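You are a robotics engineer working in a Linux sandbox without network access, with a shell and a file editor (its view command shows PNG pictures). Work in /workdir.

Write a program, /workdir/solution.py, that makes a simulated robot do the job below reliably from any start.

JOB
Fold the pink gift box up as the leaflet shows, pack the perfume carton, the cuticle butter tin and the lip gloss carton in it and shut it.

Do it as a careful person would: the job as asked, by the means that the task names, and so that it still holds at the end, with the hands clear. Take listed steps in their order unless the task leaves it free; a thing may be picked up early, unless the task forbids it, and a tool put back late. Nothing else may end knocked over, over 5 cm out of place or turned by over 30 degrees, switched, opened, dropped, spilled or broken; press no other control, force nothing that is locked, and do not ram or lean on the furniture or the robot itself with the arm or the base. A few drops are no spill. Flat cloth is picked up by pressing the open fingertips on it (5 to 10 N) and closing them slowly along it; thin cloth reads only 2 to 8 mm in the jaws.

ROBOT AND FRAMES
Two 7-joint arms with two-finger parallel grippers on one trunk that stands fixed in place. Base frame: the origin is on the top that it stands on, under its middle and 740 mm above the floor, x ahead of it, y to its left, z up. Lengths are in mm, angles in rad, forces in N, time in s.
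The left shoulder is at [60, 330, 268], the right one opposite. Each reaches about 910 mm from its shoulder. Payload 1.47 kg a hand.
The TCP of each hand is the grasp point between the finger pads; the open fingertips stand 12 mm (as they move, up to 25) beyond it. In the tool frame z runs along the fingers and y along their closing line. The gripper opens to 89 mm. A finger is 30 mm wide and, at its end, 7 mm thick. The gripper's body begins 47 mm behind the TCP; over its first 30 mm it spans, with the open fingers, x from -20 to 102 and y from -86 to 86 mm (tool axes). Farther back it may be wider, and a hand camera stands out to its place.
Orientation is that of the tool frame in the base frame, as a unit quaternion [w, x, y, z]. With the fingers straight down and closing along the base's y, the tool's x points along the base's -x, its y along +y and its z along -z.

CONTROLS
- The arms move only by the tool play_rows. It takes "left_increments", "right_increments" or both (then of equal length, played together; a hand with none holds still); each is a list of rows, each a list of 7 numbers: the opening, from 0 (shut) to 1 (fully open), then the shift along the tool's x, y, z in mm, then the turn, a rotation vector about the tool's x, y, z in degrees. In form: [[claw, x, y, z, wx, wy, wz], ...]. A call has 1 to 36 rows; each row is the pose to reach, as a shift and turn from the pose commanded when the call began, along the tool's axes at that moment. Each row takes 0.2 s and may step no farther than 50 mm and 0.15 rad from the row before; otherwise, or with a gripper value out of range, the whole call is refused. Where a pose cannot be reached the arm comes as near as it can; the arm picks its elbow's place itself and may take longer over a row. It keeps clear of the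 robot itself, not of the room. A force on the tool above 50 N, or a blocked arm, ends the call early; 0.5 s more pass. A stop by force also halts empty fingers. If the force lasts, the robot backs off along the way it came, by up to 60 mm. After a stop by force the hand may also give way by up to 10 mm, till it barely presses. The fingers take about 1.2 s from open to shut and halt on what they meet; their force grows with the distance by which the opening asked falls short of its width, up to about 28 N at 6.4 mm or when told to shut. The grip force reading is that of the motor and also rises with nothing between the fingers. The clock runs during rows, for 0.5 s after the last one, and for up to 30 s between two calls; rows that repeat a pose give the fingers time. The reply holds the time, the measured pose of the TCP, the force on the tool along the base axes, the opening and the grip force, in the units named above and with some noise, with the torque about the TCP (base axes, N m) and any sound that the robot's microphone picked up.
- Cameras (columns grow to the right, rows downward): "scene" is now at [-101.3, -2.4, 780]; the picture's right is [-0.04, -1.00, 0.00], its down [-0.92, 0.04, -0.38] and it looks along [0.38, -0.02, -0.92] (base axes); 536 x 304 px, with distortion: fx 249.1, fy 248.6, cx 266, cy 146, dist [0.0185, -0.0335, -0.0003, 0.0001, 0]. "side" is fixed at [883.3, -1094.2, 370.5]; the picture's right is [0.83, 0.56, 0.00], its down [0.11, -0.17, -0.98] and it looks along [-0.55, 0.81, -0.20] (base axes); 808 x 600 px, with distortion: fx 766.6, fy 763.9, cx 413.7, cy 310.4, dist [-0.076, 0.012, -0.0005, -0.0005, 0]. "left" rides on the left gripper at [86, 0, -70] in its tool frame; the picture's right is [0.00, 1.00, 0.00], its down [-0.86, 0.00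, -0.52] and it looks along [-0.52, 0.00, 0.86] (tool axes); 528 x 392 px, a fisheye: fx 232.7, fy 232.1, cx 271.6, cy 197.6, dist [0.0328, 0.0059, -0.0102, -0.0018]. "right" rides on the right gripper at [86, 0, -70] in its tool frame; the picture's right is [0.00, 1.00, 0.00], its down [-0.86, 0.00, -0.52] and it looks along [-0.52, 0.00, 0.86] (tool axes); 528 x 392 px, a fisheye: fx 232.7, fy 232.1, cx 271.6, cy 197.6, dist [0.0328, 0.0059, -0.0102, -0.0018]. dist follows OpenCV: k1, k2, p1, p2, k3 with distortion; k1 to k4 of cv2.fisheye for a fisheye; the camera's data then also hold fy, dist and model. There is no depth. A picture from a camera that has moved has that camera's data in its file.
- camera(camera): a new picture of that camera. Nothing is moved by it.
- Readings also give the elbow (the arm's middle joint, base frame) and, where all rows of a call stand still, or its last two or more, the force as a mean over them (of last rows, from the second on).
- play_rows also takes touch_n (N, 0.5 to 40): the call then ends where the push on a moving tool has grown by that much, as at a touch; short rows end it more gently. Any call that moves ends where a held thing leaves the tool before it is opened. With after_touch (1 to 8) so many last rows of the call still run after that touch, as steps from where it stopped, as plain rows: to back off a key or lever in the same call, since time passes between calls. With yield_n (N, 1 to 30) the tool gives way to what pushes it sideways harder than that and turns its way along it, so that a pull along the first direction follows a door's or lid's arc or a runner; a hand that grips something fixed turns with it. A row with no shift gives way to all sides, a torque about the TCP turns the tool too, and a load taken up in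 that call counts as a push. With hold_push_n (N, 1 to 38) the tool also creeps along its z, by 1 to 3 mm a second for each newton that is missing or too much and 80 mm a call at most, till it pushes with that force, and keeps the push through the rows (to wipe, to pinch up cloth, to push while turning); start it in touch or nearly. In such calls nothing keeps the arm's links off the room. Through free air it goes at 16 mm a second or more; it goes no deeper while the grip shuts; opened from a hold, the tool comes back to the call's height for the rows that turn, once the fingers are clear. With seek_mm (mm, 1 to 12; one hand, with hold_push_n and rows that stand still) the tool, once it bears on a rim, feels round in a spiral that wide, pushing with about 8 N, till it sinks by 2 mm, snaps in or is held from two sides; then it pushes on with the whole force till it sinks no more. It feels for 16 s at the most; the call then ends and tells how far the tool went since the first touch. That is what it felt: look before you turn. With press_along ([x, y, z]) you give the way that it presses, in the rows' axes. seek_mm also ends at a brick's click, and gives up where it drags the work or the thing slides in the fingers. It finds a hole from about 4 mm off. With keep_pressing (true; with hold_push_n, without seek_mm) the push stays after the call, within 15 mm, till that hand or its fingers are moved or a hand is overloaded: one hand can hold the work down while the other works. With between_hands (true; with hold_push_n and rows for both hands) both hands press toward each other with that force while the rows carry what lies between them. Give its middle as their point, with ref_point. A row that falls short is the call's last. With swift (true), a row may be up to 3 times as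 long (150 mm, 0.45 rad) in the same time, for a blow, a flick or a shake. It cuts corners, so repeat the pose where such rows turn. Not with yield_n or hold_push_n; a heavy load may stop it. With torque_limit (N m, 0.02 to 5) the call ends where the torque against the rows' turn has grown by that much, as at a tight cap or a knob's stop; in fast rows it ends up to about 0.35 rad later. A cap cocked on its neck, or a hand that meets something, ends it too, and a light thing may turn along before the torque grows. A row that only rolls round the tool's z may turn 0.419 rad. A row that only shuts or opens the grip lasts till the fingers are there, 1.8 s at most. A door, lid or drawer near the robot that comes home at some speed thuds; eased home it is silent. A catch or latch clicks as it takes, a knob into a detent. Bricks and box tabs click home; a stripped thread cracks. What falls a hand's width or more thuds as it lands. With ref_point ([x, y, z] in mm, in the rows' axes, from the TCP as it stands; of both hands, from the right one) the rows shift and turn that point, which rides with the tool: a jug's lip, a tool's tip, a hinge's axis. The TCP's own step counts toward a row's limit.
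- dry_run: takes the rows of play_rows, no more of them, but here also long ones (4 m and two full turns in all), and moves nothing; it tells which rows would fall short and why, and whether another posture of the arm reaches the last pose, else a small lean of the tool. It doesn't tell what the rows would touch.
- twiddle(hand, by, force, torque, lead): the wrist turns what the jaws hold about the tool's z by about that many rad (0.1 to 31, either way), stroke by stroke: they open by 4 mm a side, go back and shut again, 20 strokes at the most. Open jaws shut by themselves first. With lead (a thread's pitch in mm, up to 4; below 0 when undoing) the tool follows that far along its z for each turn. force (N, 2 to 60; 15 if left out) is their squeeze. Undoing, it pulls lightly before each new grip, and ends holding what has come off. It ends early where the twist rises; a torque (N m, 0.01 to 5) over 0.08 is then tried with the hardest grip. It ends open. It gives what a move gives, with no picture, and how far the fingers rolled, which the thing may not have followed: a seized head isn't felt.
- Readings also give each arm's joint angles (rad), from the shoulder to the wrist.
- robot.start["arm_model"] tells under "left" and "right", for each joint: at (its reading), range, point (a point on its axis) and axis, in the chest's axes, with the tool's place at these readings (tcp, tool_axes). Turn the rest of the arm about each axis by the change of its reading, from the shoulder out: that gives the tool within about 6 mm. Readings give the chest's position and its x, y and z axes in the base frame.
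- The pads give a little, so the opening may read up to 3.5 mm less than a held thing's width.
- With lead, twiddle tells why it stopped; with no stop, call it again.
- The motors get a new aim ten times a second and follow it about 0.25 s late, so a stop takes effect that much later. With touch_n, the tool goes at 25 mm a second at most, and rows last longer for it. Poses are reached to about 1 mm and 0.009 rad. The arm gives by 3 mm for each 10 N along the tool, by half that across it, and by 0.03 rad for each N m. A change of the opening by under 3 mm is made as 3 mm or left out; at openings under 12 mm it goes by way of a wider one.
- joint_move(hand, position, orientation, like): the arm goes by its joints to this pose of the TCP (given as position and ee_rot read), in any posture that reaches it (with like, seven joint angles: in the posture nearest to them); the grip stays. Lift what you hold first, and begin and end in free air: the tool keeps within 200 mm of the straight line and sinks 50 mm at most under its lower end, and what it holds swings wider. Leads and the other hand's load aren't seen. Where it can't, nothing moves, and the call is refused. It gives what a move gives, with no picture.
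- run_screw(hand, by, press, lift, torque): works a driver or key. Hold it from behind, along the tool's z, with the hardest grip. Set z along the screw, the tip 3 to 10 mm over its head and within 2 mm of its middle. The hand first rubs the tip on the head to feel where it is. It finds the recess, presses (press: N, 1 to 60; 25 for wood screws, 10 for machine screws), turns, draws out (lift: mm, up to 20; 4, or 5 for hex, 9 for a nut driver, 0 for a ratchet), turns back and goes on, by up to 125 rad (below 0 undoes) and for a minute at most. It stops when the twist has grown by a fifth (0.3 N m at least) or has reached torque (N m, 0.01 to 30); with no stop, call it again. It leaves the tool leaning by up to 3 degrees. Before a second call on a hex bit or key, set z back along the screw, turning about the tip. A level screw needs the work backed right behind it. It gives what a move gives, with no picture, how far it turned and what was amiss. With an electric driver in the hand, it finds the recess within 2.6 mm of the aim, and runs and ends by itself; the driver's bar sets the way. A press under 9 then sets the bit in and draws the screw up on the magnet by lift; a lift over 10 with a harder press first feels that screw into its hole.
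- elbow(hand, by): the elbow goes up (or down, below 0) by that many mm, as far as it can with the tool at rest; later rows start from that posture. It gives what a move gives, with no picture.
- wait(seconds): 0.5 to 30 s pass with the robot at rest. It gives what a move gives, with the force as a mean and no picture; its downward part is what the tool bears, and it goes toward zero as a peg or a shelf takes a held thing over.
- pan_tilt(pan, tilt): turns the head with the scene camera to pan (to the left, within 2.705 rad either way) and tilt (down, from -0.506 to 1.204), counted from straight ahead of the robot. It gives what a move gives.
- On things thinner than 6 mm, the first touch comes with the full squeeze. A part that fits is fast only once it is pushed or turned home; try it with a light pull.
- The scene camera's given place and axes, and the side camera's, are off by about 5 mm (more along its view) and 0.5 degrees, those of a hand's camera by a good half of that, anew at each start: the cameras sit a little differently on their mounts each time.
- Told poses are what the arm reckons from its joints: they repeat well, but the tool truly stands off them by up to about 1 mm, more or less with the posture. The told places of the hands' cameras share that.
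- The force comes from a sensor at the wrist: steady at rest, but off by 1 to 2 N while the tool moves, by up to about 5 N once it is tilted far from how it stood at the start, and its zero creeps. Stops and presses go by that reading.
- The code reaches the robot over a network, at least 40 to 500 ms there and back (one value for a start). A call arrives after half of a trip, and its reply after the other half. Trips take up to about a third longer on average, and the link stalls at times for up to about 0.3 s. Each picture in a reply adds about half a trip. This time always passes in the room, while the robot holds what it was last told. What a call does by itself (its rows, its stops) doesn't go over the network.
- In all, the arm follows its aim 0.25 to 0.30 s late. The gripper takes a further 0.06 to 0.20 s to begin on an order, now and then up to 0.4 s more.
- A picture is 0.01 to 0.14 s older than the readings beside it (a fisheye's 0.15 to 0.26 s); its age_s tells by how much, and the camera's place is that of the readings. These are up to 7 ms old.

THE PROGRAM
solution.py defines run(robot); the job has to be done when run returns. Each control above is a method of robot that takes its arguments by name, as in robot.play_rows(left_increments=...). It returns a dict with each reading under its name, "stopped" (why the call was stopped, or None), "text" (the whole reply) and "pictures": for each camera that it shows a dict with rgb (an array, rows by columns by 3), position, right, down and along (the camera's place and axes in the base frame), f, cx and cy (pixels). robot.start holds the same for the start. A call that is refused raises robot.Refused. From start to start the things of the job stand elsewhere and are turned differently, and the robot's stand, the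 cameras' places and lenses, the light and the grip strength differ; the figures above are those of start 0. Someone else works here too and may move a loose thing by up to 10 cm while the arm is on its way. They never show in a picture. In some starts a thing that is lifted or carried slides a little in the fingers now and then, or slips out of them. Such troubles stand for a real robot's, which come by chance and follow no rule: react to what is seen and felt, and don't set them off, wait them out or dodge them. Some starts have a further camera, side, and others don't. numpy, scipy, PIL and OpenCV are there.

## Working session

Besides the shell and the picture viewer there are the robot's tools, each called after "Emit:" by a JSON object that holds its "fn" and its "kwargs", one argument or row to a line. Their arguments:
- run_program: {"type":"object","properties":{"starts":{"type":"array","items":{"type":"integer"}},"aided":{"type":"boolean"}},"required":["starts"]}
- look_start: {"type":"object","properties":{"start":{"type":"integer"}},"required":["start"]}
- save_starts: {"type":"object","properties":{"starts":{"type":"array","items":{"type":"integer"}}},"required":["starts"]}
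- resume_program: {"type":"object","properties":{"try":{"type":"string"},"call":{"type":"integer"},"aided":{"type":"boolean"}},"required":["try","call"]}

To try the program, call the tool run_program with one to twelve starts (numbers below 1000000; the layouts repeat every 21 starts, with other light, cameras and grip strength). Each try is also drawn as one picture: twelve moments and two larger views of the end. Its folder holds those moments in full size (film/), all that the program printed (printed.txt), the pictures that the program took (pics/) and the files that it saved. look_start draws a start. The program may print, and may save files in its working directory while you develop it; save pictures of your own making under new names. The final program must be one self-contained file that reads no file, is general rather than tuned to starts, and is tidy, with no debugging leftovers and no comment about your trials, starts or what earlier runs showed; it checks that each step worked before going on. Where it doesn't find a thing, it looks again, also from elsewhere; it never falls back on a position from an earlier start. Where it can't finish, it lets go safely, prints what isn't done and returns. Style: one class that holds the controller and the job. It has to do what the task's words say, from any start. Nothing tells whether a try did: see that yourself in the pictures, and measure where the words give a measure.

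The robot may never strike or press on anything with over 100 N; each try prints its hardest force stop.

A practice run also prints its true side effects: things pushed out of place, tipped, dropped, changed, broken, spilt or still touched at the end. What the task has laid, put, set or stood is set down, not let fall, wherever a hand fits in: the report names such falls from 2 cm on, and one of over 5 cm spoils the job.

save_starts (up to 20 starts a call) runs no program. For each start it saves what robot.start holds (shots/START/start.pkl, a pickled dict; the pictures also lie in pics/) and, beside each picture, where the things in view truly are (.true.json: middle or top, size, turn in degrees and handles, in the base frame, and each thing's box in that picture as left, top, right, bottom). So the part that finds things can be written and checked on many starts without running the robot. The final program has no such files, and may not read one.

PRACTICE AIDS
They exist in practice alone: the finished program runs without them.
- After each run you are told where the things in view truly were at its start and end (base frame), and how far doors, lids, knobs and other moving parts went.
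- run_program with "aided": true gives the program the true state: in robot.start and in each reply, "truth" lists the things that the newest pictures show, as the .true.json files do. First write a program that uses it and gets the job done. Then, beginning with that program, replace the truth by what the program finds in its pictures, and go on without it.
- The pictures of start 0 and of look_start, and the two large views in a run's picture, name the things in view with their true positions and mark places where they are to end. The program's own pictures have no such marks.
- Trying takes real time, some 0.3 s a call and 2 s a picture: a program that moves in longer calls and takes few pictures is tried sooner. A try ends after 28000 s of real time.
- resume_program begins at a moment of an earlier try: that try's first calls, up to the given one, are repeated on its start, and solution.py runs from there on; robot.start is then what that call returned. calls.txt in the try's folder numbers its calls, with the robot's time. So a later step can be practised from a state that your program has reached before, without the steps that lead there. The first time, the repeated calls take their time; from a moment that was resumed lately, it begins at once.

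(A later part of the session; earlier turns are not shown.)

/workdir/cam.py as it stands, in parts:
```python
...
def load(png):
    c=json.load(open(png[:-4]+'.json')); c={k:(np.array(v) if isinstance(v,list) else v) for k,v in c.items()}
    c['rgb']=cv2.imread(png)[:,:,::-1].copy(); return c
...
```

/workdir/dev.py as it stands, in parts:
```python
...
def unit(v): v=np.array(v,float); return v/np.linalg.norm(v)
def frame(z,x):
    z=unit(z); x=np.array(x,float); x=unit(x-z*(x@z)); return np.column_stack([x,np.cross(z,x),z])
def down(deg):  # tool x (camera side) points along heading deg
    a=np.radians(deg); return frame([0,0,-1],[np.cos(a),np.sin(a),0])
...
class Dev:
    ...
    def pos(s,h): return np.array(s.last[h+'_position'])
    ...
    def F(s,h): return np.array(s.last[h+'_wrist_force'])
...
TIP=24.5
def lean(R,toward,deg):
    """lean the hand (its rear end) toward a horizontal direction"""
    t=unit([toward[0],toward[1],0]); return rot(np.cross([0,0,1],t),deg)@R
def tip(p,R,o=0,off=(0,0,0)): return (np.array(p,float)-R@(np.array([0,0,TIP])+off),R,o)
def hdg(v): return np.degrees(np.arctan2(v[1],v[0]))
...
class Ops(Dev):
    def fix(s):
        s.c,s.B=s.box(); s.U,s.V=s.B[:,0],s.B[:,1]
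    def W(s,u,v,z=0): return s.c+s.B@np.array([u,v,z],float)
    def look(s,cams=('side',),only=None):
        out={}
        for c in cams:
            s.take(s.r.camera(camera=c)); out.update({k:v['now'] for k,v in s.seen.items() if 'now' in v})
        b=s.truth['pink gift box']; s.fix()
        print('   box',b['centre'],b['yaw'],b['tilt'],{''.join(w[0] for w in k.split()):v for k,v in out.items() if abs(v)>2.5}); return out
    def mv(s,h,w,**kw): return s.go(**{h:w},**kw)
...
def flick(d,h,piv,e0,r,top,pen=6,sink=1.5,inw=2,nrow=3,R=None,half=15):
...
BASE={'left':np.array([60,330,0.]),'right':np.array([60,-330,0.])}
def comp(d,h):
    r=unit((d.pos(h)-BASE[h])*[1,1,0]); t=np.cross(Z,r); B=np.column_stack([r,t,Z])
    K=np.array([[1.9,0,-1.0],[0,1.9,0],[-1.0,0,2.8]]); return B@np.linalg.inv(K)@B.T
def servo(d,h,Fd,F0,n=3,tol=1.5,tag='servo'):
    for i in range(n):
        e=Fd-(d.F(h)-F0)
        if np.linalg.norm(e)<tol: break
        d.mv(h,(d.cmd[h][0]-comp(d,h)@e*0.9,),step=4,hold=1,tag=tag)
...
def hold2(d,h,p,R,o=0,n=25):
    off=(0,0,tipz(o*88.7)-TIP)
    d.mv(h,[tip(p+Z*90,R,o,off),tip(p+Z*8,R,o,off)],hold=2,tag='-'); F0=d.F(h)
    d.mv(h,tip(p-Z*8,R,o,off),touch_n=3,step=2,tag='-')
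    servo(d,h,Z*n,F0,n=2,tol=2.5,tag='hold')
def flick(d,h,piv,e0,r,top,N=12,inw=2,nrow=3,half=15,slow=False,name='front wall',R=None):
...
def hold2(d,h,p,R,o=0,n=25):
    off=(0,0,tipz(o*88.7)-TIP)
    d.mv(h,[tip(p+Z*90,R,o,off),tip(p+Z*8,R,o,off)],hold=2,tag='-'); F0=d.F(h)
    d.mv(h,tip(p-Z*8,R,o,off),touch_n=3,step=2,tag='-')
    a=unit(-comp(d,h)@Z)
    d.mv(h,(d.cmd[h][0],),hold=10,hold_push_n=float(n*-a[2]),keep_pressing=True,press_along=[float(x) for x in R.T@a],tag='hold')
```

Emit:
{"fn": "run_program", "kwargs": {
  "starts": [9],
  "aided": true
}}

```text
start 9: the program ran to its end; ended at 25 s after 11 calls; force stops 1, the hardest at 50 N; side effects: gift is still touched; picture: runs/022_start9/film.png
truly, at the start (base frame, mm): pink gift box middle [184.0, -114.0, 2.0], turned 56.0 degrees; perfume carton middle [505.0, 158.0, 13.0], turned -65.0 degrees; pink gift box inside top [181.0, -111.0, 3.0], turned 56.0 degrees; cuticle butter tin middle [432.0, 125.0, 13.0], turned -65.0 degrees; lip gloss carton middle [569.0, 187.0, 13.0], turned -65.0 degrees; pink gift box right front ear middle [318.0, -66.0, 2.0], turned to -0.0 degrees (shut 90.0, open 0.0); present tray middle [496.0, 154.0, 5.0], turned -65.0 degrees; pink gift box front wall middle [255.0, -161.0, 2.0], turned to 0.0 degrees (shut 90.0, open 0.0); pink gift box right outer wall middle [254.0, -10.0, 2.0], turned to -0.0 degrees (shut 90.0, open 0.0); pink gift box right wall top middle [273.0, 19.0, 2.0], turned to 0.0 degrees (shut 90.0, open 0.0); pink gift box right inner wall middle [292.0, 48.0, 2.0], turned to 0.0 degrees (shut 90.0, open 0.0); pink gift box left front ear middle [191.0, -255.0, 2.0], turned to -0.0 degrees (shut 90.0, open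 0.0); pink gift box right back ear middle [178.0, 28.0, 2.0], turned to 0.0 degrees (shut 90.0, open 0.0); pink gift box back wall middle [113.0, -66.0, 2.0], turned to -0.0 degrees (shut 90.0, open 0.0); pink gift box left outer wall middle [115.0, -218.0, 2.0], turned to -0.0 degrees (shut 90.0, open 0.0)
truly, at the end (base frame, mm): pink gift box middle [182.0, -111.0, 2.0], turned 57.0 degrees; perfume carton middle [505.0, 158.0, 13.0], turned -65.0 degrees; pink gift box inside top [178.0, -109.0, 3.0], turned 57.0 degrees; cuticle butter tin middle [432.0, 125.0, 13.0], turned -65.0 degrees; lip gloss carton middle [569.0, 187.0, 13.0], turned -65.0 degrees; pink gift box front wall middle [253.0, -158.0, 2.0], turned to 0.0 degrees (shut 90.0, open 0.0); pink gift box back wall middle [110.0, -64.0, 2.0], turned to 0.0 degrees (shut 90.0, open 0.0); pink gift box left front ear middle [189.0, -252.0, 2.0], turned to 0.0 degrees (shut 90.0, open 0.0); pink gift box left outer wall middle [113.0, -215.0, 2.0], turned to 0.3 degrees (shut 90.0, open 0.0); pink gift box left back ear middle [49.0, -160.0, 2.0], turned to 0.1 degrees (shut 90.0, open 0.0); pink gift box left wall top middle [94.0, -245.0, 2.0], turned to -0.0 degrees (shut 90.0, open 0.0); pink gift box right front ear middle [315.0, -63.0, 2.0], turned to 0.0 degrees (shut 90.0, open 0.0); pink gift box right outer wall middle [251.0, -7.0, 2.0], turned to 0.0 degrees (shut 90.0, open 0.0); pink gift box right back ear middle [174.0, 30.0, 2.0], turned to 0.0 degrees (shut 90.0, open 0.0); pink gift box lid middle [41.0, -18.0, 2.0], turned to 0.0 degrees (shut 90.0, open 0.0); pink gift box left inner wall middle [75.0, -273.0, 2.0], turned to -0.0 degrees (shut 90.0, open 0.0)
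truly, parts that move: pink gift box right front ear turns from 90 (shut) to 0 (open) degrees: -0 at the start, -0 to -0 on the way, 0 at the end; pink gift box front wall turns from 90 (shut) to 0 (open) degrees: 0 at the start, 0 to 0 on the way, 0 at the end; pink gift box right outer wall turns from 90 (shut) to 0 (open) degrees: -0 at the start, -0 to -0 on the way, 0 at the end; pink gift box right wall top turns from 90 (shut) to 0 (open) degrees: 0 at the start, 0 to 0 on the way, 0 at the end; pink gift box right inner wall turns from 90 (shut) to 0 (open) degrees: 0 at the start, 0 to 0 on the way, 0 at the end; pink gift box left front ear turns from 90 (shut) to 0 (open) degrees: -0 at the start, -0 to -0 on the way, 0 at the end; pink gift box right back ear turns from 90 (shut) to 0 (open) degrees: 0 at the start, 0 to 0 on the way, 0 at the end; pink gift box back wall turns from 90 (shut) to 0 (open) degrees: -0 at the start, -0 to -0 on the way, 0 at the end
   box [184.0, -114.0, 2.0] 56.0 0 {}
[hold] t=17.6 l [ 158.5 -122.8   30.3] e[0. 0. 0.] F[ 1.6 -0.5 36. ] o0.0 g22.2  
   box [184.0, -114.0, 2.0] 56.0 0 {}
ABORT load [] stopped in row 5 (left hand): the force on the tool passed its limit at 50 N (the readings are from after the stop); the commanded pose is now the measured one [(array([ 280.5, -203.1,   24.8]), array([ 273.2, -202.4,   21.5]), [0.4, -0.23, 0.15, 3.02, 0.08, 0.34, 1.07])]
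```

```bash
cd /workdir
cat > solution.py <<'E'
import sys,os,pickle; sys.path.insert(0,'/workdir')
from dev import *
@guard
def run(robot):
    d=Ops(robot); d.fix()
    d.mv('right',[([420,-300,300],down(60),0),([400,-300,250],down(-10),0)],tag='-')
    d.mv('left',[([400,150,300],down(-150),0),([400,100,250],down(-40),0),([400,50,200],down(50),0)],tag='-')
    d.look()
    R=lean(down(hdg(-d.V)),-d.V,10)
    hold2(d,'right',d.W(-50,-80,6),R,0,20)
    d.look(); nm='right front ear'
    piv=d.W(90,-78); e0=d.U
    flick(d,'left',piv,e0,49,top=45,N=6,nrow=6,slow=True,name=nm)
    d.mv('left',[(d.cmd['left'][0]+d.U*35,)],tag='-')
    d.look(); print('holder',d.pos('right'),d.F('right'))
    piv=d.W(90,-78,1.5); e0=d.U
    R=lean(down(hdg(d.U)),d.U,20)
    def T(th,r=34):
        t=np.radians(th); e=e0*np.cos(t)+Z*np.sin(t); n=e0*np.sin(t)-Z*np.cos(t)
        return tip(piv+e*r+n*1.5,R,0,(-15,0,0))
    a=d.seen[nm]['now']
    d.mv('left',[tip(piv+e0*60+Z*13,R,0,(-15,0,0))],tag='-')
    for th in (55,70,85,100,115,130):
        d.mv('left',[T(x) for x in np.linspace(max(25,a-5),th,5)],hold=1,tag='-'); m=d.seen[nm]['now']; F=d.F('left')
        d.mv('left',[T(x) for x in np.linspace(th,max(25,th-50),4)],hold=1,tag='-'); a=d.seen[nm]['now']; F=F-d.F('left')
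        print('max',m,'rest',a,'F',F)
    robot.wait(seconds=20); d.look()
E
```

```text
(no output)
```

Emit:
{"fn": "run_program", "kwargs": {
  "starts": [9],
  "aided": true
}}

```text
start 9: the program ran to its end; ended at 81 s after 34 calls; force stops 0; side effects: gift front is still touched; gift right front ear is still touched; picture: runs/023_start9/film.png
truly, at the start (base frame, mm): pink gift box middle [184.0, -114.0, 2.0], turned 56.0 degrees; perfume carton middle [505.0, 158.0, 13.0], turned -65.0 degrees; pink gift box inside top [181.0, -111.0, 3.0], turned 56.0 degrees; cuticle butter tin middle [432.0, 125.0, 13.0], turned -65.0 degrees; lip gloss carton middle [569.0, 187.0, 13.0], turned -65.0 degrees; pink gift box right front ear middle [318.0, -66.0, 2.0], turned to -0.0 degrees (shut 90.0, open 0.0); present tray middle [496.0, 154.0, 5.0], turned -65.0 degrees; pink gift box front wall middle [255.0, -161.0, 2.0], turned to 0.0 degrees (shut 90.0, open 0.0); pink gift box right outer wall middle [254.0, -10.0, 2.0], turned to -0.0 degrees (shut 90.0, open 0.0); pink gift box right wall top middle [273.0, 19.0, 2.0], turned to 0.0 degrees (shut 90.0, open 0.0); pink gift box right inner wall middle [292.0, 48.0, 2.0], turned to 0.0 degrees (shut 90.0, open 0.0); pink gift box left front ear middle [191.0, -255.0, 2.0], turned to -0.0 degrees (shut 90.0, open 0.0); pink gift box right back ear middle [178.0, 28.0, 2.0], turned to 0.0 degrees (shut 90.0, open 0.0); pink gift box back wall middle [113.0, -66.0, 2.0], turned to -0.0 degrees (shut 90.0, open 0.0); pink gift box left outer wall middle [115.0, -218.0, 2.0], turned to -0.0 degrees (shut 90.0, open 0.0)
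truly, at the end (base frame, mm): pink gift box middle [184.0, -114.0, 2.0], turned 56.0 degrees; perfume carton middle [505.0, 158.0, 13.0], turned -65.0 degrees; pink gift box inside top [181.0, -112.0, 3.0], turned 56.0 degrees; cuticle butter tin middle [432.0, 125.0, 13.0], turned -65.0 degrees; lip gloss carton middle [569.0, 187.0, 13.0], turned -65.0 degrees; pink gift box right front ear middle [306.0, -84.0, 25.0], turned to 83.2 degrees (shut 90.0, open 0.0); pink gift box front wall middle [255.0, -161.0, 2.0], turned to 0.0 degrees (shut 90.0, open 0.0); pink gift box left front ear middle [191.0, -255.0, 2.0], turned to 0.1 degrees (shut 90.0, open 0.0); pink gift box right outer wall middle [253.0, -10.0, 2.0], turned to -0.0 degrees (shut 90.0, open 0.0); pink gift box right wall top middle [273.0, 19.0, 2.0], turned to -0.0 degrees (shut 90.0, open 0.0); pink gift box left outer wall middle [115.0, -218.0, 2.0], turned to 0.0 degrees (shut 90.0, open 0.0); pink gift box right inner wall middle [292.0, 47.0, 2.0], turned to -0.0 degrees (shut 90.0, open 0.0); pink gift box left wall top middle [96.0, -247.0, 2.0], turned to -0.0 degrees (shut 90.0, open 0.0); pink gift box left inner wall middle [77.0, -276.0, 2.0], turned to -0.0 degrees (shut 90.0, open 0.0); pink gift box right back ear middle [177.0, 27.0, 2.0], turned to -0.0 degrees (shut 90.0, open 0.0); pink gift box back wall middle [113.0, -67.0, 2.0], turned to -0.0 degrees (shut 90.0, open 0.0)
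truly, parts that move: pink gift box right front ear turns from 90 (shut) to 0 (open) degrees: -0 at the start, -0 to 131.9 on the way, 83.2 at the end; pink gift box front wall turns from 90 (shut) to 0 (open) degrees: 0 at the start, 0 to 0 on the way, 0 at the end; pink gift box right outer wall turns from 90 (shut) to 0 (open) degrees: -0 at the start, -0 to -0 on the way, -0 at the end; pink gift box right wall top turns from 90 (shut) to 0 (open) degrees: 0 at the start, 0 to 0 on the way, -0 at the end; pink gift box right inner wall turns from 90 (shut) to 0 (open) degrees: 0 at the start, 0 to 0 on the way, -0 at the end; pink gift box left front ear turns from 90 (shut) to 0 (open) degrees: -0 at the start, -0 to 0.1 on the way, 0.1 at the end; pink gift box right back ear turns from 90 (shut) to 0 (open) degrees: 0 at the start, 0 to 0 on the way, -0 at the end; pink gift box back wall turns from 90 (shut) to 0 (open) degrees: -0 at the start, -0 to -0 on the way, -0 at the end
   box [184.0, -114.0, 2.0] 56.0 0 {}
[hold] t=22.6 r [ 226.1 -202.6   28.9] e[0. 0. 0.] F[-2.9  2.  20.2] o0.0 g21.9  
   box [185.0, -114.0, 2.0] 56.0 0 {}
[load] t=28.9 l [336.8 -28.2  24.8] e[3.3 4.5 0.7] F[4.8 9.4 4.4] o0.0 g22.5  
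[load2] t=30.0 l [336.8 -28.2  24.7] e[2.9 2.6 0.7] F[4.  7.3 3.8] o0.0 g22.2  
[arc] t=30.9 l [336.5 -28.6  30.7] e[ 2.7  3.2 -0.6] F[4.2 5.3 0.1] o0.0 g21.7  
     now 6.9
[arc] t=31.8 l [335.8 -29.5  36. ] e[ 2.9  3.4 -1.1] F[5.1 6.5 0.8] o0.0 g21.6  
     now 12.9
[arc] t=32.8 l [334.3 -30.9  43. ] e[2.8 3.7 0.3] F[5.1 7.8 2.1] o0.0 g21.6  
     now 21.2
[arc] t=33.6 l [333.1 -33.   48.3] e[3.3 3.9 0.5] F[4.9 8.5 3.8] o0.0 g22.6  
     now 27.9
[arc] t=34.5 l [331.2 -36.2  54.2] e[3.5 3.4 1.7] F[4.1 8.9 5.7] o0.0 g21.7  
     now 36.0
[arc] t=35.4 l [326.4 -42.2  58.3] e[1.  0.7 1.7] F[1.7 2.  1.9] o0.0 g21.2  
     now 50.6
   box [184.0, -114.0, 2.0] 56.0 0 {'rfe': 22.4}
holder [ 226.  -202.9   28.9] [-2.9  0.9 20.3]
max 61.9 rest 44.0 F [-0.7  0.6 -0.1]
max 72.7 rest 44.0 F [-0.5  0.5 -0.7]
max 87.3 rest 50.0 F [-0.2  1.2  0.1]
max 103.0 rest 59.2 F [0.  1.5 0.4]
max 118.7 rest 69.1 F [0.3 0.7 0.7]
max 131.9 rest 82.9 F [-0.1  0.   0.9]
   box [184.0, -114.0, 2.0] 56.0 0 {'rfe': 83.2}
```

```bash
cd /workdir
cat runs/023_start9/calls.txt | cut -c1-60 | sed -n '14,26p'; cat > solution.py <<'E'
import sys,os,pickle; sys.path.insert(0,'/workdir')
from dev import *
@guard
def run(robot):
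    d=Ops(robot); d.look(); nm='right front ear'
    piv=d.W(90,-78,1.5); e0=d.U
    R=lean(down(hdg(d.U)),d.U,20)
    def T(th,r=34):
        t=np.radians(th); e=e0*np.cos(t)+Z*np.sin(t); n=e0*np.sin(t)-Z*np.cos(t)
        return tip(piv+e*r+n*1.5,R,0,(-15,0,0))
    out=tip(piv+e0*62+Z*13,R,0,(-15,0,0))
    d.mv('left',[out],tag='-')
    for th,w in ((70,0),(90,0),(90,0),(90,10),(90,30),(110,0),(130,0),(150,0),(165,0)):
        d.mv('left',[T(x) for x in np.linspace(25,th,6)],hold=1,tag='-'); m=d.seen[nm]['now']; F=d.F('left')
        if w: robot.wait(seconds=w)
        d.mv('left',[T(x,40) for x in np.linspace(th,40,5)]+[out],hold=1,tag='-'); a=d.seen[nm]['now']; F=F-d.F('left')
        print('max',m,'wait',w,'rest',a,'F',F)
    for k in range(2): robot.wait(seconds=20); d.look()
E
```

```text
14 32.8 s play_rows
15 33.6 s play_rows
16 34.5 s play_rows
17 35.4 s play_rows
18 36.5 s play_rows
19 36.7 s camera
20 38.1 s play_rows
21 40.0 s play_rows
22 41.7 s play_rows
23 43.6 s play_rows
24 45.3 s play_rows
25 47.2 s play_rows
26 48.9 s play_rows
```

Emit:
{"fn": "resume_program", "kwargs": {
  "try": "023_start9",
  "call": 19,
  "aided": true
}}

```text
start 9: the program ran to its end; ended at 163 s after 26 calls; force stops 0; side effects: gift front is still touched; picture: runs/024_start9/film.png
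truly, at the start (base frame, mm): pink gift box middle [184.0, -114.0, 2.0], turned 56.0 degrees; perfume carton middle [505.0, 158.0, 13.0], turned -65.0 degrees; pink gift box inside top [181.0, -111.0, 3.0], turned 56.0 degrees; cuticle butter tin middle [432.0, 125.0, 13.0], turned -65.0 degrees; lip gloss carton middle [569.0, 187.0, 13.0], turned -65.0 degrees; pink gift box right front ear middle [318.0, -66.0, 2.0], turned to -0.0 degrees (shut 90.0, open 0.0); present tray middle [496.0, 154.0, 5.0], turned -65.0 degrees; pink gift box front wall middle [255.0, -161.0, 2.0], turned to 0.0 degrees (shut 90.0, open 0.0); pink gift box right outer wall middle [254.0, -10.0, 2.0], turned to -0.0 degrees (shut 90.0, open 0.0); pink gift box right wall top middle [273.0, 19.0, 2.0], turned to 0.0 degrees (shut 90.0, open 0.0); pink gift box right inner wall middle [292.0, 48.0, 2.0], turned to 0.0 degrees (shut 90.0, open 0.0); pink gift box left front ear middle [191.0, -255.0, 2.0], turned to -0.0 degrees (shut 90.0, open 0.0); pink gift box right back ear middle [178.0, 28.0, 2.0], turned to 0.0 degrees (shut 90.0, open 0.0); pink gift box back wall middle [113.0, -66.0, 2.0], turned to -0.0 degrees (shut 90.0, open 0.0); pink gift box left outer wall middle [115.0, -218.0, 2.0], turned to -0.0 degrees (shut 90.0, open 0.0)
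truly, at the end (base frame, mm): pink gift box middle [184.0, -114.0, 2.0], turned 56.0 degrees; perfume carton middle [505.0, 158.0, 13.0], turned -65.0 degrees; pink gift box inside top [181.0, -112.0, 3.0], turned 56.0 degrees; cuticle butter tin middle [432.0, 125.0, 13.0], turned -65.0 degrees; lip gloss carton middle [569.0, 187.0, 13.0], turned -65.0 degrees; pink gift box front wall middle [255.0, -161.0, 2.0], turned to 0.0 degrees (shut 90.0, open 0.0); pink gift box left front ear middle [191.0, -256.0, 2.0], turned to 0.1 degrees (shut 90.0, open 0.0); pink gift box right front ear middle [304.0, -86.0, 25.0], turned to 90.1 degrees (shut 90.0, open 0.0); pink gift box right wall top middle [273.0, 19.0, 2.0], turned to -0.0 degrees (shut 90.0, open 0.0); pink gift box right inner wall middle [292.0, 47.0, 2.0], turned to -0.0 degrees (shut 90.0, open 0.0); pink gift box right outer wall middle [253.0, -10.0, 2.0], turned to -0.0 degrees (shut 90.0, open 0.0); pink gift box left outer wall middle [115.0, -218.0, 2.0], turned to 0.0 degrees (shut 90.0, open 0.0); pink gift box left wall top middle [96.0, -247.0, 2.0], turned to -0.0 degrees (shut 90.0, open 0.0); pink gift box left inner wall middle [77.0, -276.0, 2.0], turned to -0.0 degrees (shut 90.0, open 0.0); pink gift box right back ear middle [177.0, 27.0, 2.0], turned to -0.0 degrees (shut 90.0, open 0.0); pink gift box back wall middle [113.0, -67.0, 2.0], turned to -0.0 degrees (shut 90.0, open 0.0)
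truly, parts that move: pink gift box right front ear turns from 90 (shut) to 0 (open) degrees: -0 at the start, -0 to 172 on the way, 90.1 at the end; pink gift box front wall turns from 90 (shut) to 0 (open) degrees: 0 at the start, 0 to 0 on the way, 0 at the end; pink gift box right outer wall turns from 90 (shut) to 0 (open) degrees: -0 at the start, -0 to -0 on the way, -0 at the end; pink gift box right wall top turns from 90 (shut) to 0 (open) degrees: 0 at the start, 0 to 0 on the way, -0 at the end; pink gift box right inner wall turns from 90 (shut) to 0 (open) degrees: 0 at the start, 0 to 0 on the way, -0 at the end; pink gift box left front ear turns from 90 (shut) to 0 (open) degrees: -0 at the start, -0 to 0.1 on the way, 0.1 at the end; pink gift box right back ear turns from 90 (shut) to 0 (open) degrees: 0 at the start, 0 to 0 on the way, -0 at the end; pink gift box back wall turns from 90 (shut) to 0 (open) degrees: -0 at the start, -0 to -0 on the way, -0 at the end
   box [184.0, -114.0, 2.0] 56.0 0 {'rfe': 22.4}
max 71.1 wait 0 rest 34.7 F [ 0.8  1.3 -1.2]
max 91.6 wait 0 rest 45.7 F [ 0.   1.5 -0.1]
max 91.5 wait 0 rest 48.1 F [ 0.7  1.  -0.3]
max 91.5 wait 10 rest 52.7 F [0.3 1.1 0.1]
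max 91.8 wait 30 rest 52.9 F [ 0.4  0.7 -0.4]
max 111.2 wait 0 rest 58.0 F [ 0.8  0.6 -0.2]
max 132.0 wait 0 rest 67.8 F [0.5 0.5 1.2]
max 151.1 wait 0 rest 78.4 F [0.8 0.6 0.7]
max 172.0 wait 0 rest 90.2 F [0.3 4.3 6.7]
   box [184.0, -114.0, 2.0] 56.0 0 {'rfe': 90.2}
   box [184.0, -114.0, 2.0] 56.0 0 {'rfe': 90.1}
```

```bash
cd /workdir
cat > solution.py <<'E'
import sys,os,pickle; sys.path.insert(0,'/workdir')
from dev import *
@guard
def run(robot):
    d=Ops(robot); d.fix()
    d.mv('right',[([420,-300,300],down(90),0),([400,-330,250],down(-10),0)],tag='-')
    d.mv('left',[([350,100,300],down(-170),0)],tag='-')
    d.look()
    R=lean(down(hdg(d.V)),d.V,15)
    hold2(d,'left',d.W(-22,0,6),R,0,25)
    d.look()
    for kw in (dict(top=36,N=10,nrow=9,slow=True),dict(top=40,N=11,nrow=3)):
        flick(d,'right',d.W(-22,-54),-d.V,63,**kw); print('holder',d.pos('left'),d.F('left'))
        d.mv('right',[(d.cmd['right'][0]-d.V*35,),(d.cmd['right'][0]-d.V*35+Z*60,)],tag='-')
        a=d.look()
        if a['front wall']>8: break
E
```

```text
(no output)
```

Emit:
{"fn": "run_program", "kwargs": {
  "starts": [9],
  "aided": true
}}

```text
start 9: the program ran to its end; ended at 36 s after 22 calls; force stops 0; side effects: gift is still touched; picture: runs/025_start9/film.png
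truly, at the start (base frame, mm): pink gift box middle [184.0, -114.0, 2.0], turned 56.0 degrees; perfume carton middle [505.0, 158.0, 13.0], turned -65.0 degrees; pink gift box inside top [181.0, -111.0, 3.0], turned 56.0 degrees; cuticle butter tin middle [432.0, 125.0, 13.0], turned -65.0 degrees; lip gloss carton middle [569.0, 187.0, 13.0], turned -65.0 degrees; pink gift box right front ear middle [318.0, -66.0, 2.0], turned to -0.0 degrees (shut 90.0, open 0.0); present tray middle [496.0, 154.0, 5.0], turned -65.0 degrees; pink gift box front wall middle [255.0, -161.0, 2.0], turned to 0.0 degrees (shut 90.0, open 0.0); pink gift box right outer wall middle [254.0, -10.0, 2.0], turned to -0.0 degrees (shut 90.0, open 0.0); pink gift box right wall top middle [273.0, 19.0, 2.0], turned to 0.0 degrees (shut 90.0, open 0.0); pink gift box right inner wall middle [292.0, 48.0, 2.0], turned to 0.0 degrees (shut 90.0, open 0.0); pink gift box left front ear middle [191.0, -255.0, 2.0], turned to -0.0 degrees (shut 90.0, open 0.0); pink gift box right back ear middle [178.0, 28.0, 2.0], turned to 0.0 degrees (shut 90.0, open 0.0); pink gift box back wall middle [113.0, -66.0, 2.0], turned to -0.0 degrees (shut 90.0, open 0.0); pink gift box left outer wall middle [115.0, -218.0, 2.0], turned to -0.0 degrees (shut 90.0, open 0.0)
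truly, at the end (base frame, mm): pink gift box middle [182.0, -112.0, 2.0], turned 56.0 degrees; perfume carton middle [505.0, 158.0, 13.0], turned -65.0 degrees; pink gift box inside top [179.0, -110.0, 3.0], turned 56.0 degrees; cuticle butter tin middle [432.0, 125.0, 13.0], turned -65.0 degrees; lip gloss carton middle [569.0, 187.0, 13.0], turned -65.0 degrees; pink gift box back wall middle [111.0, -65.0, 2.0], turned to 0.0 degrees (shut 90.0, open 0.0); pink gift box front wall middle [253.0, -159.0, 8.0], turned to 11.7 degrees (shut 90.0, open 0.0); pink gift box left outer wall middle [113.0, -216.0, 2.0], turned to 0.1 degrees (shut 90.0, open 0.0); pink gift box left back ear middle [49.0, -160.0, 2.0], turned to 0.0 degrees (shut 90.0, open 0.0); pink gift box left front ear middle [189.0, -253.0, 8.0], turned to 0.0 degrees (shut 90.0, open 0.0); pink gift box left wall top middle [94.0, -245.0, 2.0], turned to -0.0 degrees (shut 90.0, open 0.0); pink gift box right outer wall middle [251.0, -8.0, 2.0], turned to 0.0 degrees (shut 90.0, open 0.0); pink gift box right back ear middle [175.0, 29.0, 2.0], turned to 0.0 degrees (shut 90.0, open 0.0); pink gift box lid middle [41.0, -18.0, 2.0], turned to -0.0 degrees (shut 90.0, open 0.0); pink gift box right front ear middle [315.0, -63.0, 8.0], turned to 0.0 degrees (shut 90.0, open 0.0); pink gift box left inner wall middle [75.0, -274.0, 2.0], turned to -0.0 degrees (shut 90.0, open 0.0)
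truly, parts that move: pink gift box right front ear turns from 90 (shut) to 0 (open) degrees: -0 at the start, -0 to -0 on the way, 0 at the end; pink gift box front wall turns from 90 (shut) to 0 (open) degrees: 0 at the start, 0 to 35 on the way, 11.7 at the end; pink gift box right outer wall turns from 90 (shut) to 0 (open) degrees: -0 at the start, -0 to -0 on the way, 0 at the end; pink gift box right wall top turns from 90 (shut) to 0 (open) degrees: 0 at the start, 0 to 0 on the way, 0 at the end; pink gift box right inner wall turns from 90 (shut) to 0 (open) degrees: 0 at the start, 0 to 0 on the way, 0 at the end; pink gift box left front ear turns from 90 (shut) to 0 (open) degrees: -0 at the start, -0 to -0 on the way, 0 at the end; pink gift box right back ear turns from 90 (shut) to 0 (open) degrees: 0 at the start, 0 to 0 on the way, 0 at the end; pink gift box back wall turns from 90 (shut) to 0 (open) degrees: -0 at the start, -0 to -0 on the way, 0 at the end
   box [184.0, -114.0, 2.0] 56.0 0 {}
[hold] t=17.5 l [ 166.  -128.    30.5] e[0. 0. 0.] F[ 0.2  0.1 25.5] o0.0 g22.5  
   box [185.0, -114.0, 2.0] 56.0 0 {}
[load] t=24.9 r [ 280.1 -203.3   24.8] e[3.9 0.1 2.7] F[ 9.6 -8.5  3.5] o0.0 g22.2  
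[load2] t=26.0 r [ 280.1 -203.3   24.7] e[3.6 1.4 2.5] F[ 8.3 -5.1  3.3] o0.0 g21.9  
[arc] t=26.9 r [ 280.  -203.2   28.7] e[3.3 1.1 1.1] F[ 9.8 -3.9 -0.6] o0.0 g22.0  
     now 3.8
[arc] t=27.8 r [ 279.6 -203.2   32.6] e[3.6 0.8 1. ] F[ 9.2 -2.7 -1. ] o0.0 g22.3  
     now 7.5
[arc] t=28.8 r [ 278.8 -202.6   37.2] e[3.7 0.9 1.6] F[ 9.8 -4.1 -1.1] o0.0 g22.3  
     now 11.6
[arc] t=29.7 r [ 278.1 -202.2   41.2] e[4.1 0.8 1.7] F[11.2 -5.7 -0.8] o0.0 g22.1  
     now 15.3
[arc] t=30.6 r [ 276.8 -201.7   45.1] e[4.1 0.5 1.9] F[11.5 -6.6 -0.1] o0.0 g21.4  
     now 19.0
[arc] t=31.5 r [ 275.4 -200.9   49.4] e[4.2 0.4 2.5] F[12.2 -7.5  1.3] o0.0 g22.3  
     now 23.3
[arc] t=32.4 r [ 274.1 -199.8   53.2] e[4.6 0.5 2.8] F[11.8 -7.5  2.5] o0.0 g21.9  
     now 27.0
[arc] t=33.3 r [ 272.3 -198.8   56.8] e[4.7 0.4 3. ] F[11.4 -9.2  3.7] o0.0 g22.2  
     now 30.7
[arc] t=34.2 r [ 270.2 -197.3   60.9] e[4.7 0.6 3.9] F[10.8 -8.6  4.4] o0.0 g21.7  
     now 35.0
holder [ 163.7 -126.3   30.1] [-2.2  4.1 28.3]
   box [182.0, -112.0, 2.0] 56.0 0 {'fw': 11.7}
```

```bash
cd /workdir
python - <<'E'
import pickle,numpy as np
st=pickle.load(open('/workdir/shots/9/start.pkl','rb')); print(np.round(st['arm_model']['left']['range'],2).tolist())
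E
cat > ops.py <<'E'
from dev import *
import pickle
OTHER={'left':'right','right':'left'}
def wrap(a): return (a+180)%360-180
def ori(lu,lv,cam):
    return frame(-np.array([np.tan(np.radians(lu)),np.tan(np.radians(lv)),1]),[cam[0],cam[1],0])
def split(R):
    c=np.cross(-Z,R[:,2]); n=np.linalg.norm(c); rv=c*(np.arctan2(n,-R[2,2])/n if n>1e-9 else 0)
    return rv,hdg((Rot.from_rotvec(-rv).as_matrix()@R)[:,0])
def closed(p,R,cx=0,cy=0): return (np.array(p,float)-R@[cx,cy,TIP],R,0)
def lowest(R): return tuple(0 if abs(R[2,i])<.03 else -np.sign(R[2,i])*w for i,w in ((0,15),(1,7)))
SH={'front wall':'fw','back wall':'bw','lid':'lid'}
class X(Ops):
    log=[]
    def take(s,rep):
        s.log.append({k:v for k,v in rep.items() if k not in('pictures','truth','text','arm_model')}); return super().take(rep)
    def w(s,pose): return (s.c+s.B@pose[0],s.B@pose[1],pose[2])
    def run(s,h,poses,**kw): return s.mv(h,[s.w(p) for p in poses],**kw)
    def hand(s,side): return 'left' if side*s.U[1]>0 else 'right'
    def now(s,n): return s.seen[n]['now'] if n in s.seen else None
    def travel(s,h,pose,safe=290,back=0):
        p1,R1,o=pose; p0,R0=s.cmd[h]; rad=lambda p: hdg(p-BASE[h])
        a=p0.copy(); a[2]=max(a[2],safe); pb=p1-R1[:,2]*back; b=pb.copy(); b[2]=max(b[2],safe)
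        (l0,h0),(l1,h1)=split(R0),split(R1); q=s.last[h+'_joint angles']
        t0=wrap(h0-rad(a)); t1=wrap(h1-rad(b))
        if abs(t0)>120 and t0*(q[4]+q[6])>0: t0-=360*np.sign(t0)
        W=[(a,R0,None)]
        for f in np.linspace(0,1,9)[1:]:
            p=a+(b-a)*f; r=(p-BASE[h])*[1,1,0]; n=np.linalg.norm(r); m=min(200,np.linalg.norm((a-BASE[h])[:2]),np.linalg.norm((b-BASE[h])[:2]))
            if n<m: p=p+r*(m/n-1)
            W.append((p,Rot.from_rotvec(l0+(l1-l0)*f).as_matrix()@down(rad(p)+t0+(t1-t0)*f),o))
        s.mv(h,W+[(pb,R1,o),(p1,R1,o)],step=40,hold=2,tag='-')
    def park(s,h):
        sg=1 if h=='left' else -1; s.travel(h,(np.array([380,sg*250,300.]),down(0),0))
    def away(s,h,d=60,o=None): s.mv(h,(s.cmd[h][0]-s.cmd[h][1][:,2]*d,None,o),tag='-')
    def hold(s,h,uv,R,n=25,safe=290):
        P=lambda z: s.w(closed([*uv,z],R,*lowest(R)))
        s.travel(h,P(9),safe); s.mv(h,P(-5),touch_n=3,step=2,tag='-')
        a=unit(-comp(s,h)@Z)
        s.mv(h,(s.cmd[h][0],),hold=10,hold_push_n=float(n*-a[2]),keep_pressing=True,press_along=[float(x) for x in s.cmd[h][1].T@a],tag='hold')
    def unhold(s,h): s.mv(h,(s.pos(h)+Z*25,),tag='-')
    def flick(s,h,piv,e,r,R,top=42,N=11,name='front wall',safe=290):
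        piv=s.W(*piv); e0=s.B@[*e,0]; R=s.B@R; half=15 if abs(R[:,0]@e0)>.7 else 7
        P=lambda rr,z: piv+e0*(rr+half)+Z*(z+TIP)
        s.travel(h,(P(r+6,5),R,0),safe); F0=s.F(h)
        s.mv(h,(P(r+6,-5),),touch_n=2,step=1,tag='-'); z0=s.cmd[h][0][2]-TIP
        C=comp(s,h); Fd=e0*(N+1)+Z*3
        s.mv(h,[(P(r,z0-.5),),(P(r,z0)-C@Fd*.8,)],step=5,hold=1,tag='-')
        servo(s,h,Fd,F0,n=2,tol=2.5,tag='load')
        p0=s.cmd[h][0]+C@(Z*3+e0*N); w=[]
        for t in np.radians(np.linspace(0,top,7)[1:]):
            e1=e0*np.cos(t)+Z*np.sin(t); w.append((p0+(e1-e0)*r-C@(e1*N),))
        s.mv(h,w,step=50,hold=6,tag='arc'); m=s.now(name)
        s.mv(h,[(P(r+14,r*.6),),(P(r+14,3),)],tag='-'); print('  flick',m,'->',s.now(name))
    def push_wall(s,h,u,th0,top=150,dwell=8,R=None):
        R=ori(0,0,(0,-1)); w=[]
        def P(rho,z): return closed([u,-54-rho,max(z,2.5)],R,-15,0)
        w=[P(75,2.5)]
        for th in np.r_[np.arange(th0,90,8),90]:
            t=np.radians(th); w.append(P(63*np.cos(t)+1.5-np.interp(th,[30,60],[3,0]),63*np.sin(t)-np.interp(th,[30,90],[63*np.sin(np.radians(th0))-2.5,16])))
        for th in np.linspace(90,top,7)[1:]:
            t=np.radians(th); r=np.interp(th,[90,150],[47,44]); w.append(P(r*np.cos(t)+1.5*np.sin(t),1.5+r*np.sin(t)-1.5*np.cos(t)))
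        s.run(h,w,hold=2,tag='push'); m=s.now('front wall'); s.r.wait(seconds=dwell)
        s.run(h,w[:-7:-1]+[P(25,60),P(25,90)],tag='-'); print('  push',m,'->',s.now('front wall'))
def main(f):
    def run(robot):
        d=X(robot)
        try: f(d)
        except Abort: robot.camera(camera='side')
        pickle.dump(d.log,open('log.pkl','wb'))
    return run
E
cat > solution.py <<'E'
import sys; sys.path.insert(0,'/workdir')
from ops import *
@main
def run(d):
    d.look(); d.park('right'); d.park('left')
    d.hold('left',(60,22),ori(22,8,(1,0)),safe=150); d.look()
    d.flick('right',(50,-54),(0,-1),63,ori(0,0,(0,-1)),safe=150); d.look()
    d.push_wall('right',-30,d.now('front wall')); d.look(); print(d.pos('left'),d.F('left'))
E
```

```text
[[-3.05, 3.05], [-2.02, 2.06], [-3.05, 3.05], [-0.05, 3.16], [-3.05, 3.05], [-1.66, 3.11], [-3.05, 3.05]]
```

Emit:
{"fn": "run_program", "kwargs": {
  "starts": [9],
  "aided": true
}}

```text
start 9: the program ran to its end; ended at 15 s after 5 calls; force stops 0; side effects: none; picture: runs/026_start9/film.png
truly, at the start (base frame, mm): pink gift box middle [184.0, -114.0, 2.0], turned 56.0 degrees; perfume carton middle [505.0, 158.0, 13.0], turned -65.0 degrees; pink gift box inside top [181.0, -111.0, 3.0], turned 56.0 degrees; cuticle butter tin middle [432.0, 125.0, 13.0], turned -65.0 degrees; lip gloss carton middle [569.0, 187.0, 13.0], turned -65.0 degrees; pink gift box right front ear middle [318.0, -66.0, 2.0], turned to -0.0 degrees (shut 90.0, open 0.0); present tray middle [496.0, 154.0, 5.0], turned -65.0 degrees; pink gift box front wall middle [255.0, -161.0, 2.0], turned to 0.0 degrees (shut 90.0, open 0.0); pink gift box right outer wall middle [254.0, -10.0, 2.0], turned to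 -0.0 degrees (shut 90.0, open 0.0); pink gift box right wall top middle [273.0, 19.0, 2.0], turned to 0.0 degrees (shut 90.0, open 0.0); pink gift box right inner wall middle [292.0, 48.0, 2.0], turned to 0.0 degrees (shut 90.0, open 0.0); pink gift box left front ear middle [191.0, -255.0, 2.0], turned to -0.0 degrees (shut 90.0, open 0.0); pink gift box right back ear middle [178.0, 28.0, 2.0], turned to 0.0 degrees (shut 90.0, open 0.0); pink gift box back wall middle [113.0, -66.0, 2.0], turned to -0.0 degrees (shut 90.0, open 0.0); pink gift box left outer wall middle [115.0, -218.0, 2.0], turned to -0.0 degrees (shut 90.0, open 0.0)
truly, at the end (base frame, mm): pink gift box middle [184.0, -114.0, 2.0], turned 56.0 degrees; perfume carton middle [505.0, 158.0, 13.0], turned -65.0 degrees; pink gift box inside top [181.0, -111.0, 3.0], turned 56.0 degrees; cuticle butter tin middle [432.0, 125.0, 13.0], turned -65.0 degrees; lip gloss carton middle [569.0, 187.0, 13.0], turned -65.0 degrees; present tray middle [496.0, 154.0, 5.0], turned -65.0 degrees; pink gift box front wall middle [255.0, -161.0, 2.0], turned to 0.0 degrees (shut 90.0, open 0.0); pink gift box left front ear middle [191.0, -255.0, 2.0], turned to -0.0 degrees (shut 90.0, open 0.0); pink gift box right front ear middle [318.0, -66.0, 2.0], turned to -0.0 degrees (shut 90.0, open 0.0); pink gift box right inner wall middle [292.0, 48.0, 2.0], turned to 0.0 degrees (shut 90.0, open 0.0); pink gift box left outer wall middle [115.0, -218.0, 2.0], turned to -0.0 degrees (shut 90.0, open 0.0); pink gift box right outer wall middle [254.0, -10.0, 2.0], turned to -0.0 degrees (shut 90.0, open 0.0); pink gift box left wall top middle [96.0, -247.0, 2.0], turned to 0.0 degrees (shut 90.0, open 0.0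); pink gift box right wall top middle [273.0, 19.0, 2.0], turned to 0.0 degrees (shut 90.0, open 0.0); pink gift box left inner wall middle [76.0, -275.0, 2.0], turned to 0.0 degrees (shut 90.0, open 0.0); pink gift box back wall middle [113.0, -66.0, 2.0], turned to -0.0 degrees (shut 90.0, open 0.0)
truly, parts that move: pink gift box right front ear turns from 90 (shut) to 0 (open) degrees: -0 at the start, -0 to -0 on the way, -0 at the end; pink gift box front wall turns from 90 (shut) to 0 (open) degrees: 0 at the start, 0 to 0 on the way, 0 at the end; pink gift box right outer wall turns from 90 (shut) to 0 (open) degrees: -0 at the start, -0 to -0 on the way, -0 at the end; pink gift box right wall top turns from 90 (shut) to 0 (open) degrees: 0 at the start, 0 to 0 on the way, 0 at the end; pink gift box right inner wall turns from 90 (shut) to 0 (open) degrees: 0 at the start, 0 to 0 on the way, 0 at the end; pink gift box left front ear turns from 90 (shut) to 0 (open) degrees: -0 at the start, -0 to -0 on the way, -0 at the end; pink gift box right back ear turns from 90 (shut) to 0 (open) degrees: 0 at the start, 0 to 0 on the way, 0 at the end; pink gift box back wall turns from 90 (shut) to 0 (open) degrees: -0 at the start, -0 to -0 on the way, -0 at the end
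   box [184.0, -114.0, 2.0] 56.0 0 {}
ABORT - ["left hand out of reach, approached as far as the arm can: row 15 (row 15: the arm would meet the robot's body; short by 3.0 mm and 0.07 rad)", 'the left upper arm leant on something, up to 9 N'] None [(array([454.1, 233.7, 314.8]), array([380., 250., 300.]), [2.71, -1.8, -0.46, 1.88, -1.45, 2.69, -3.06])]
```

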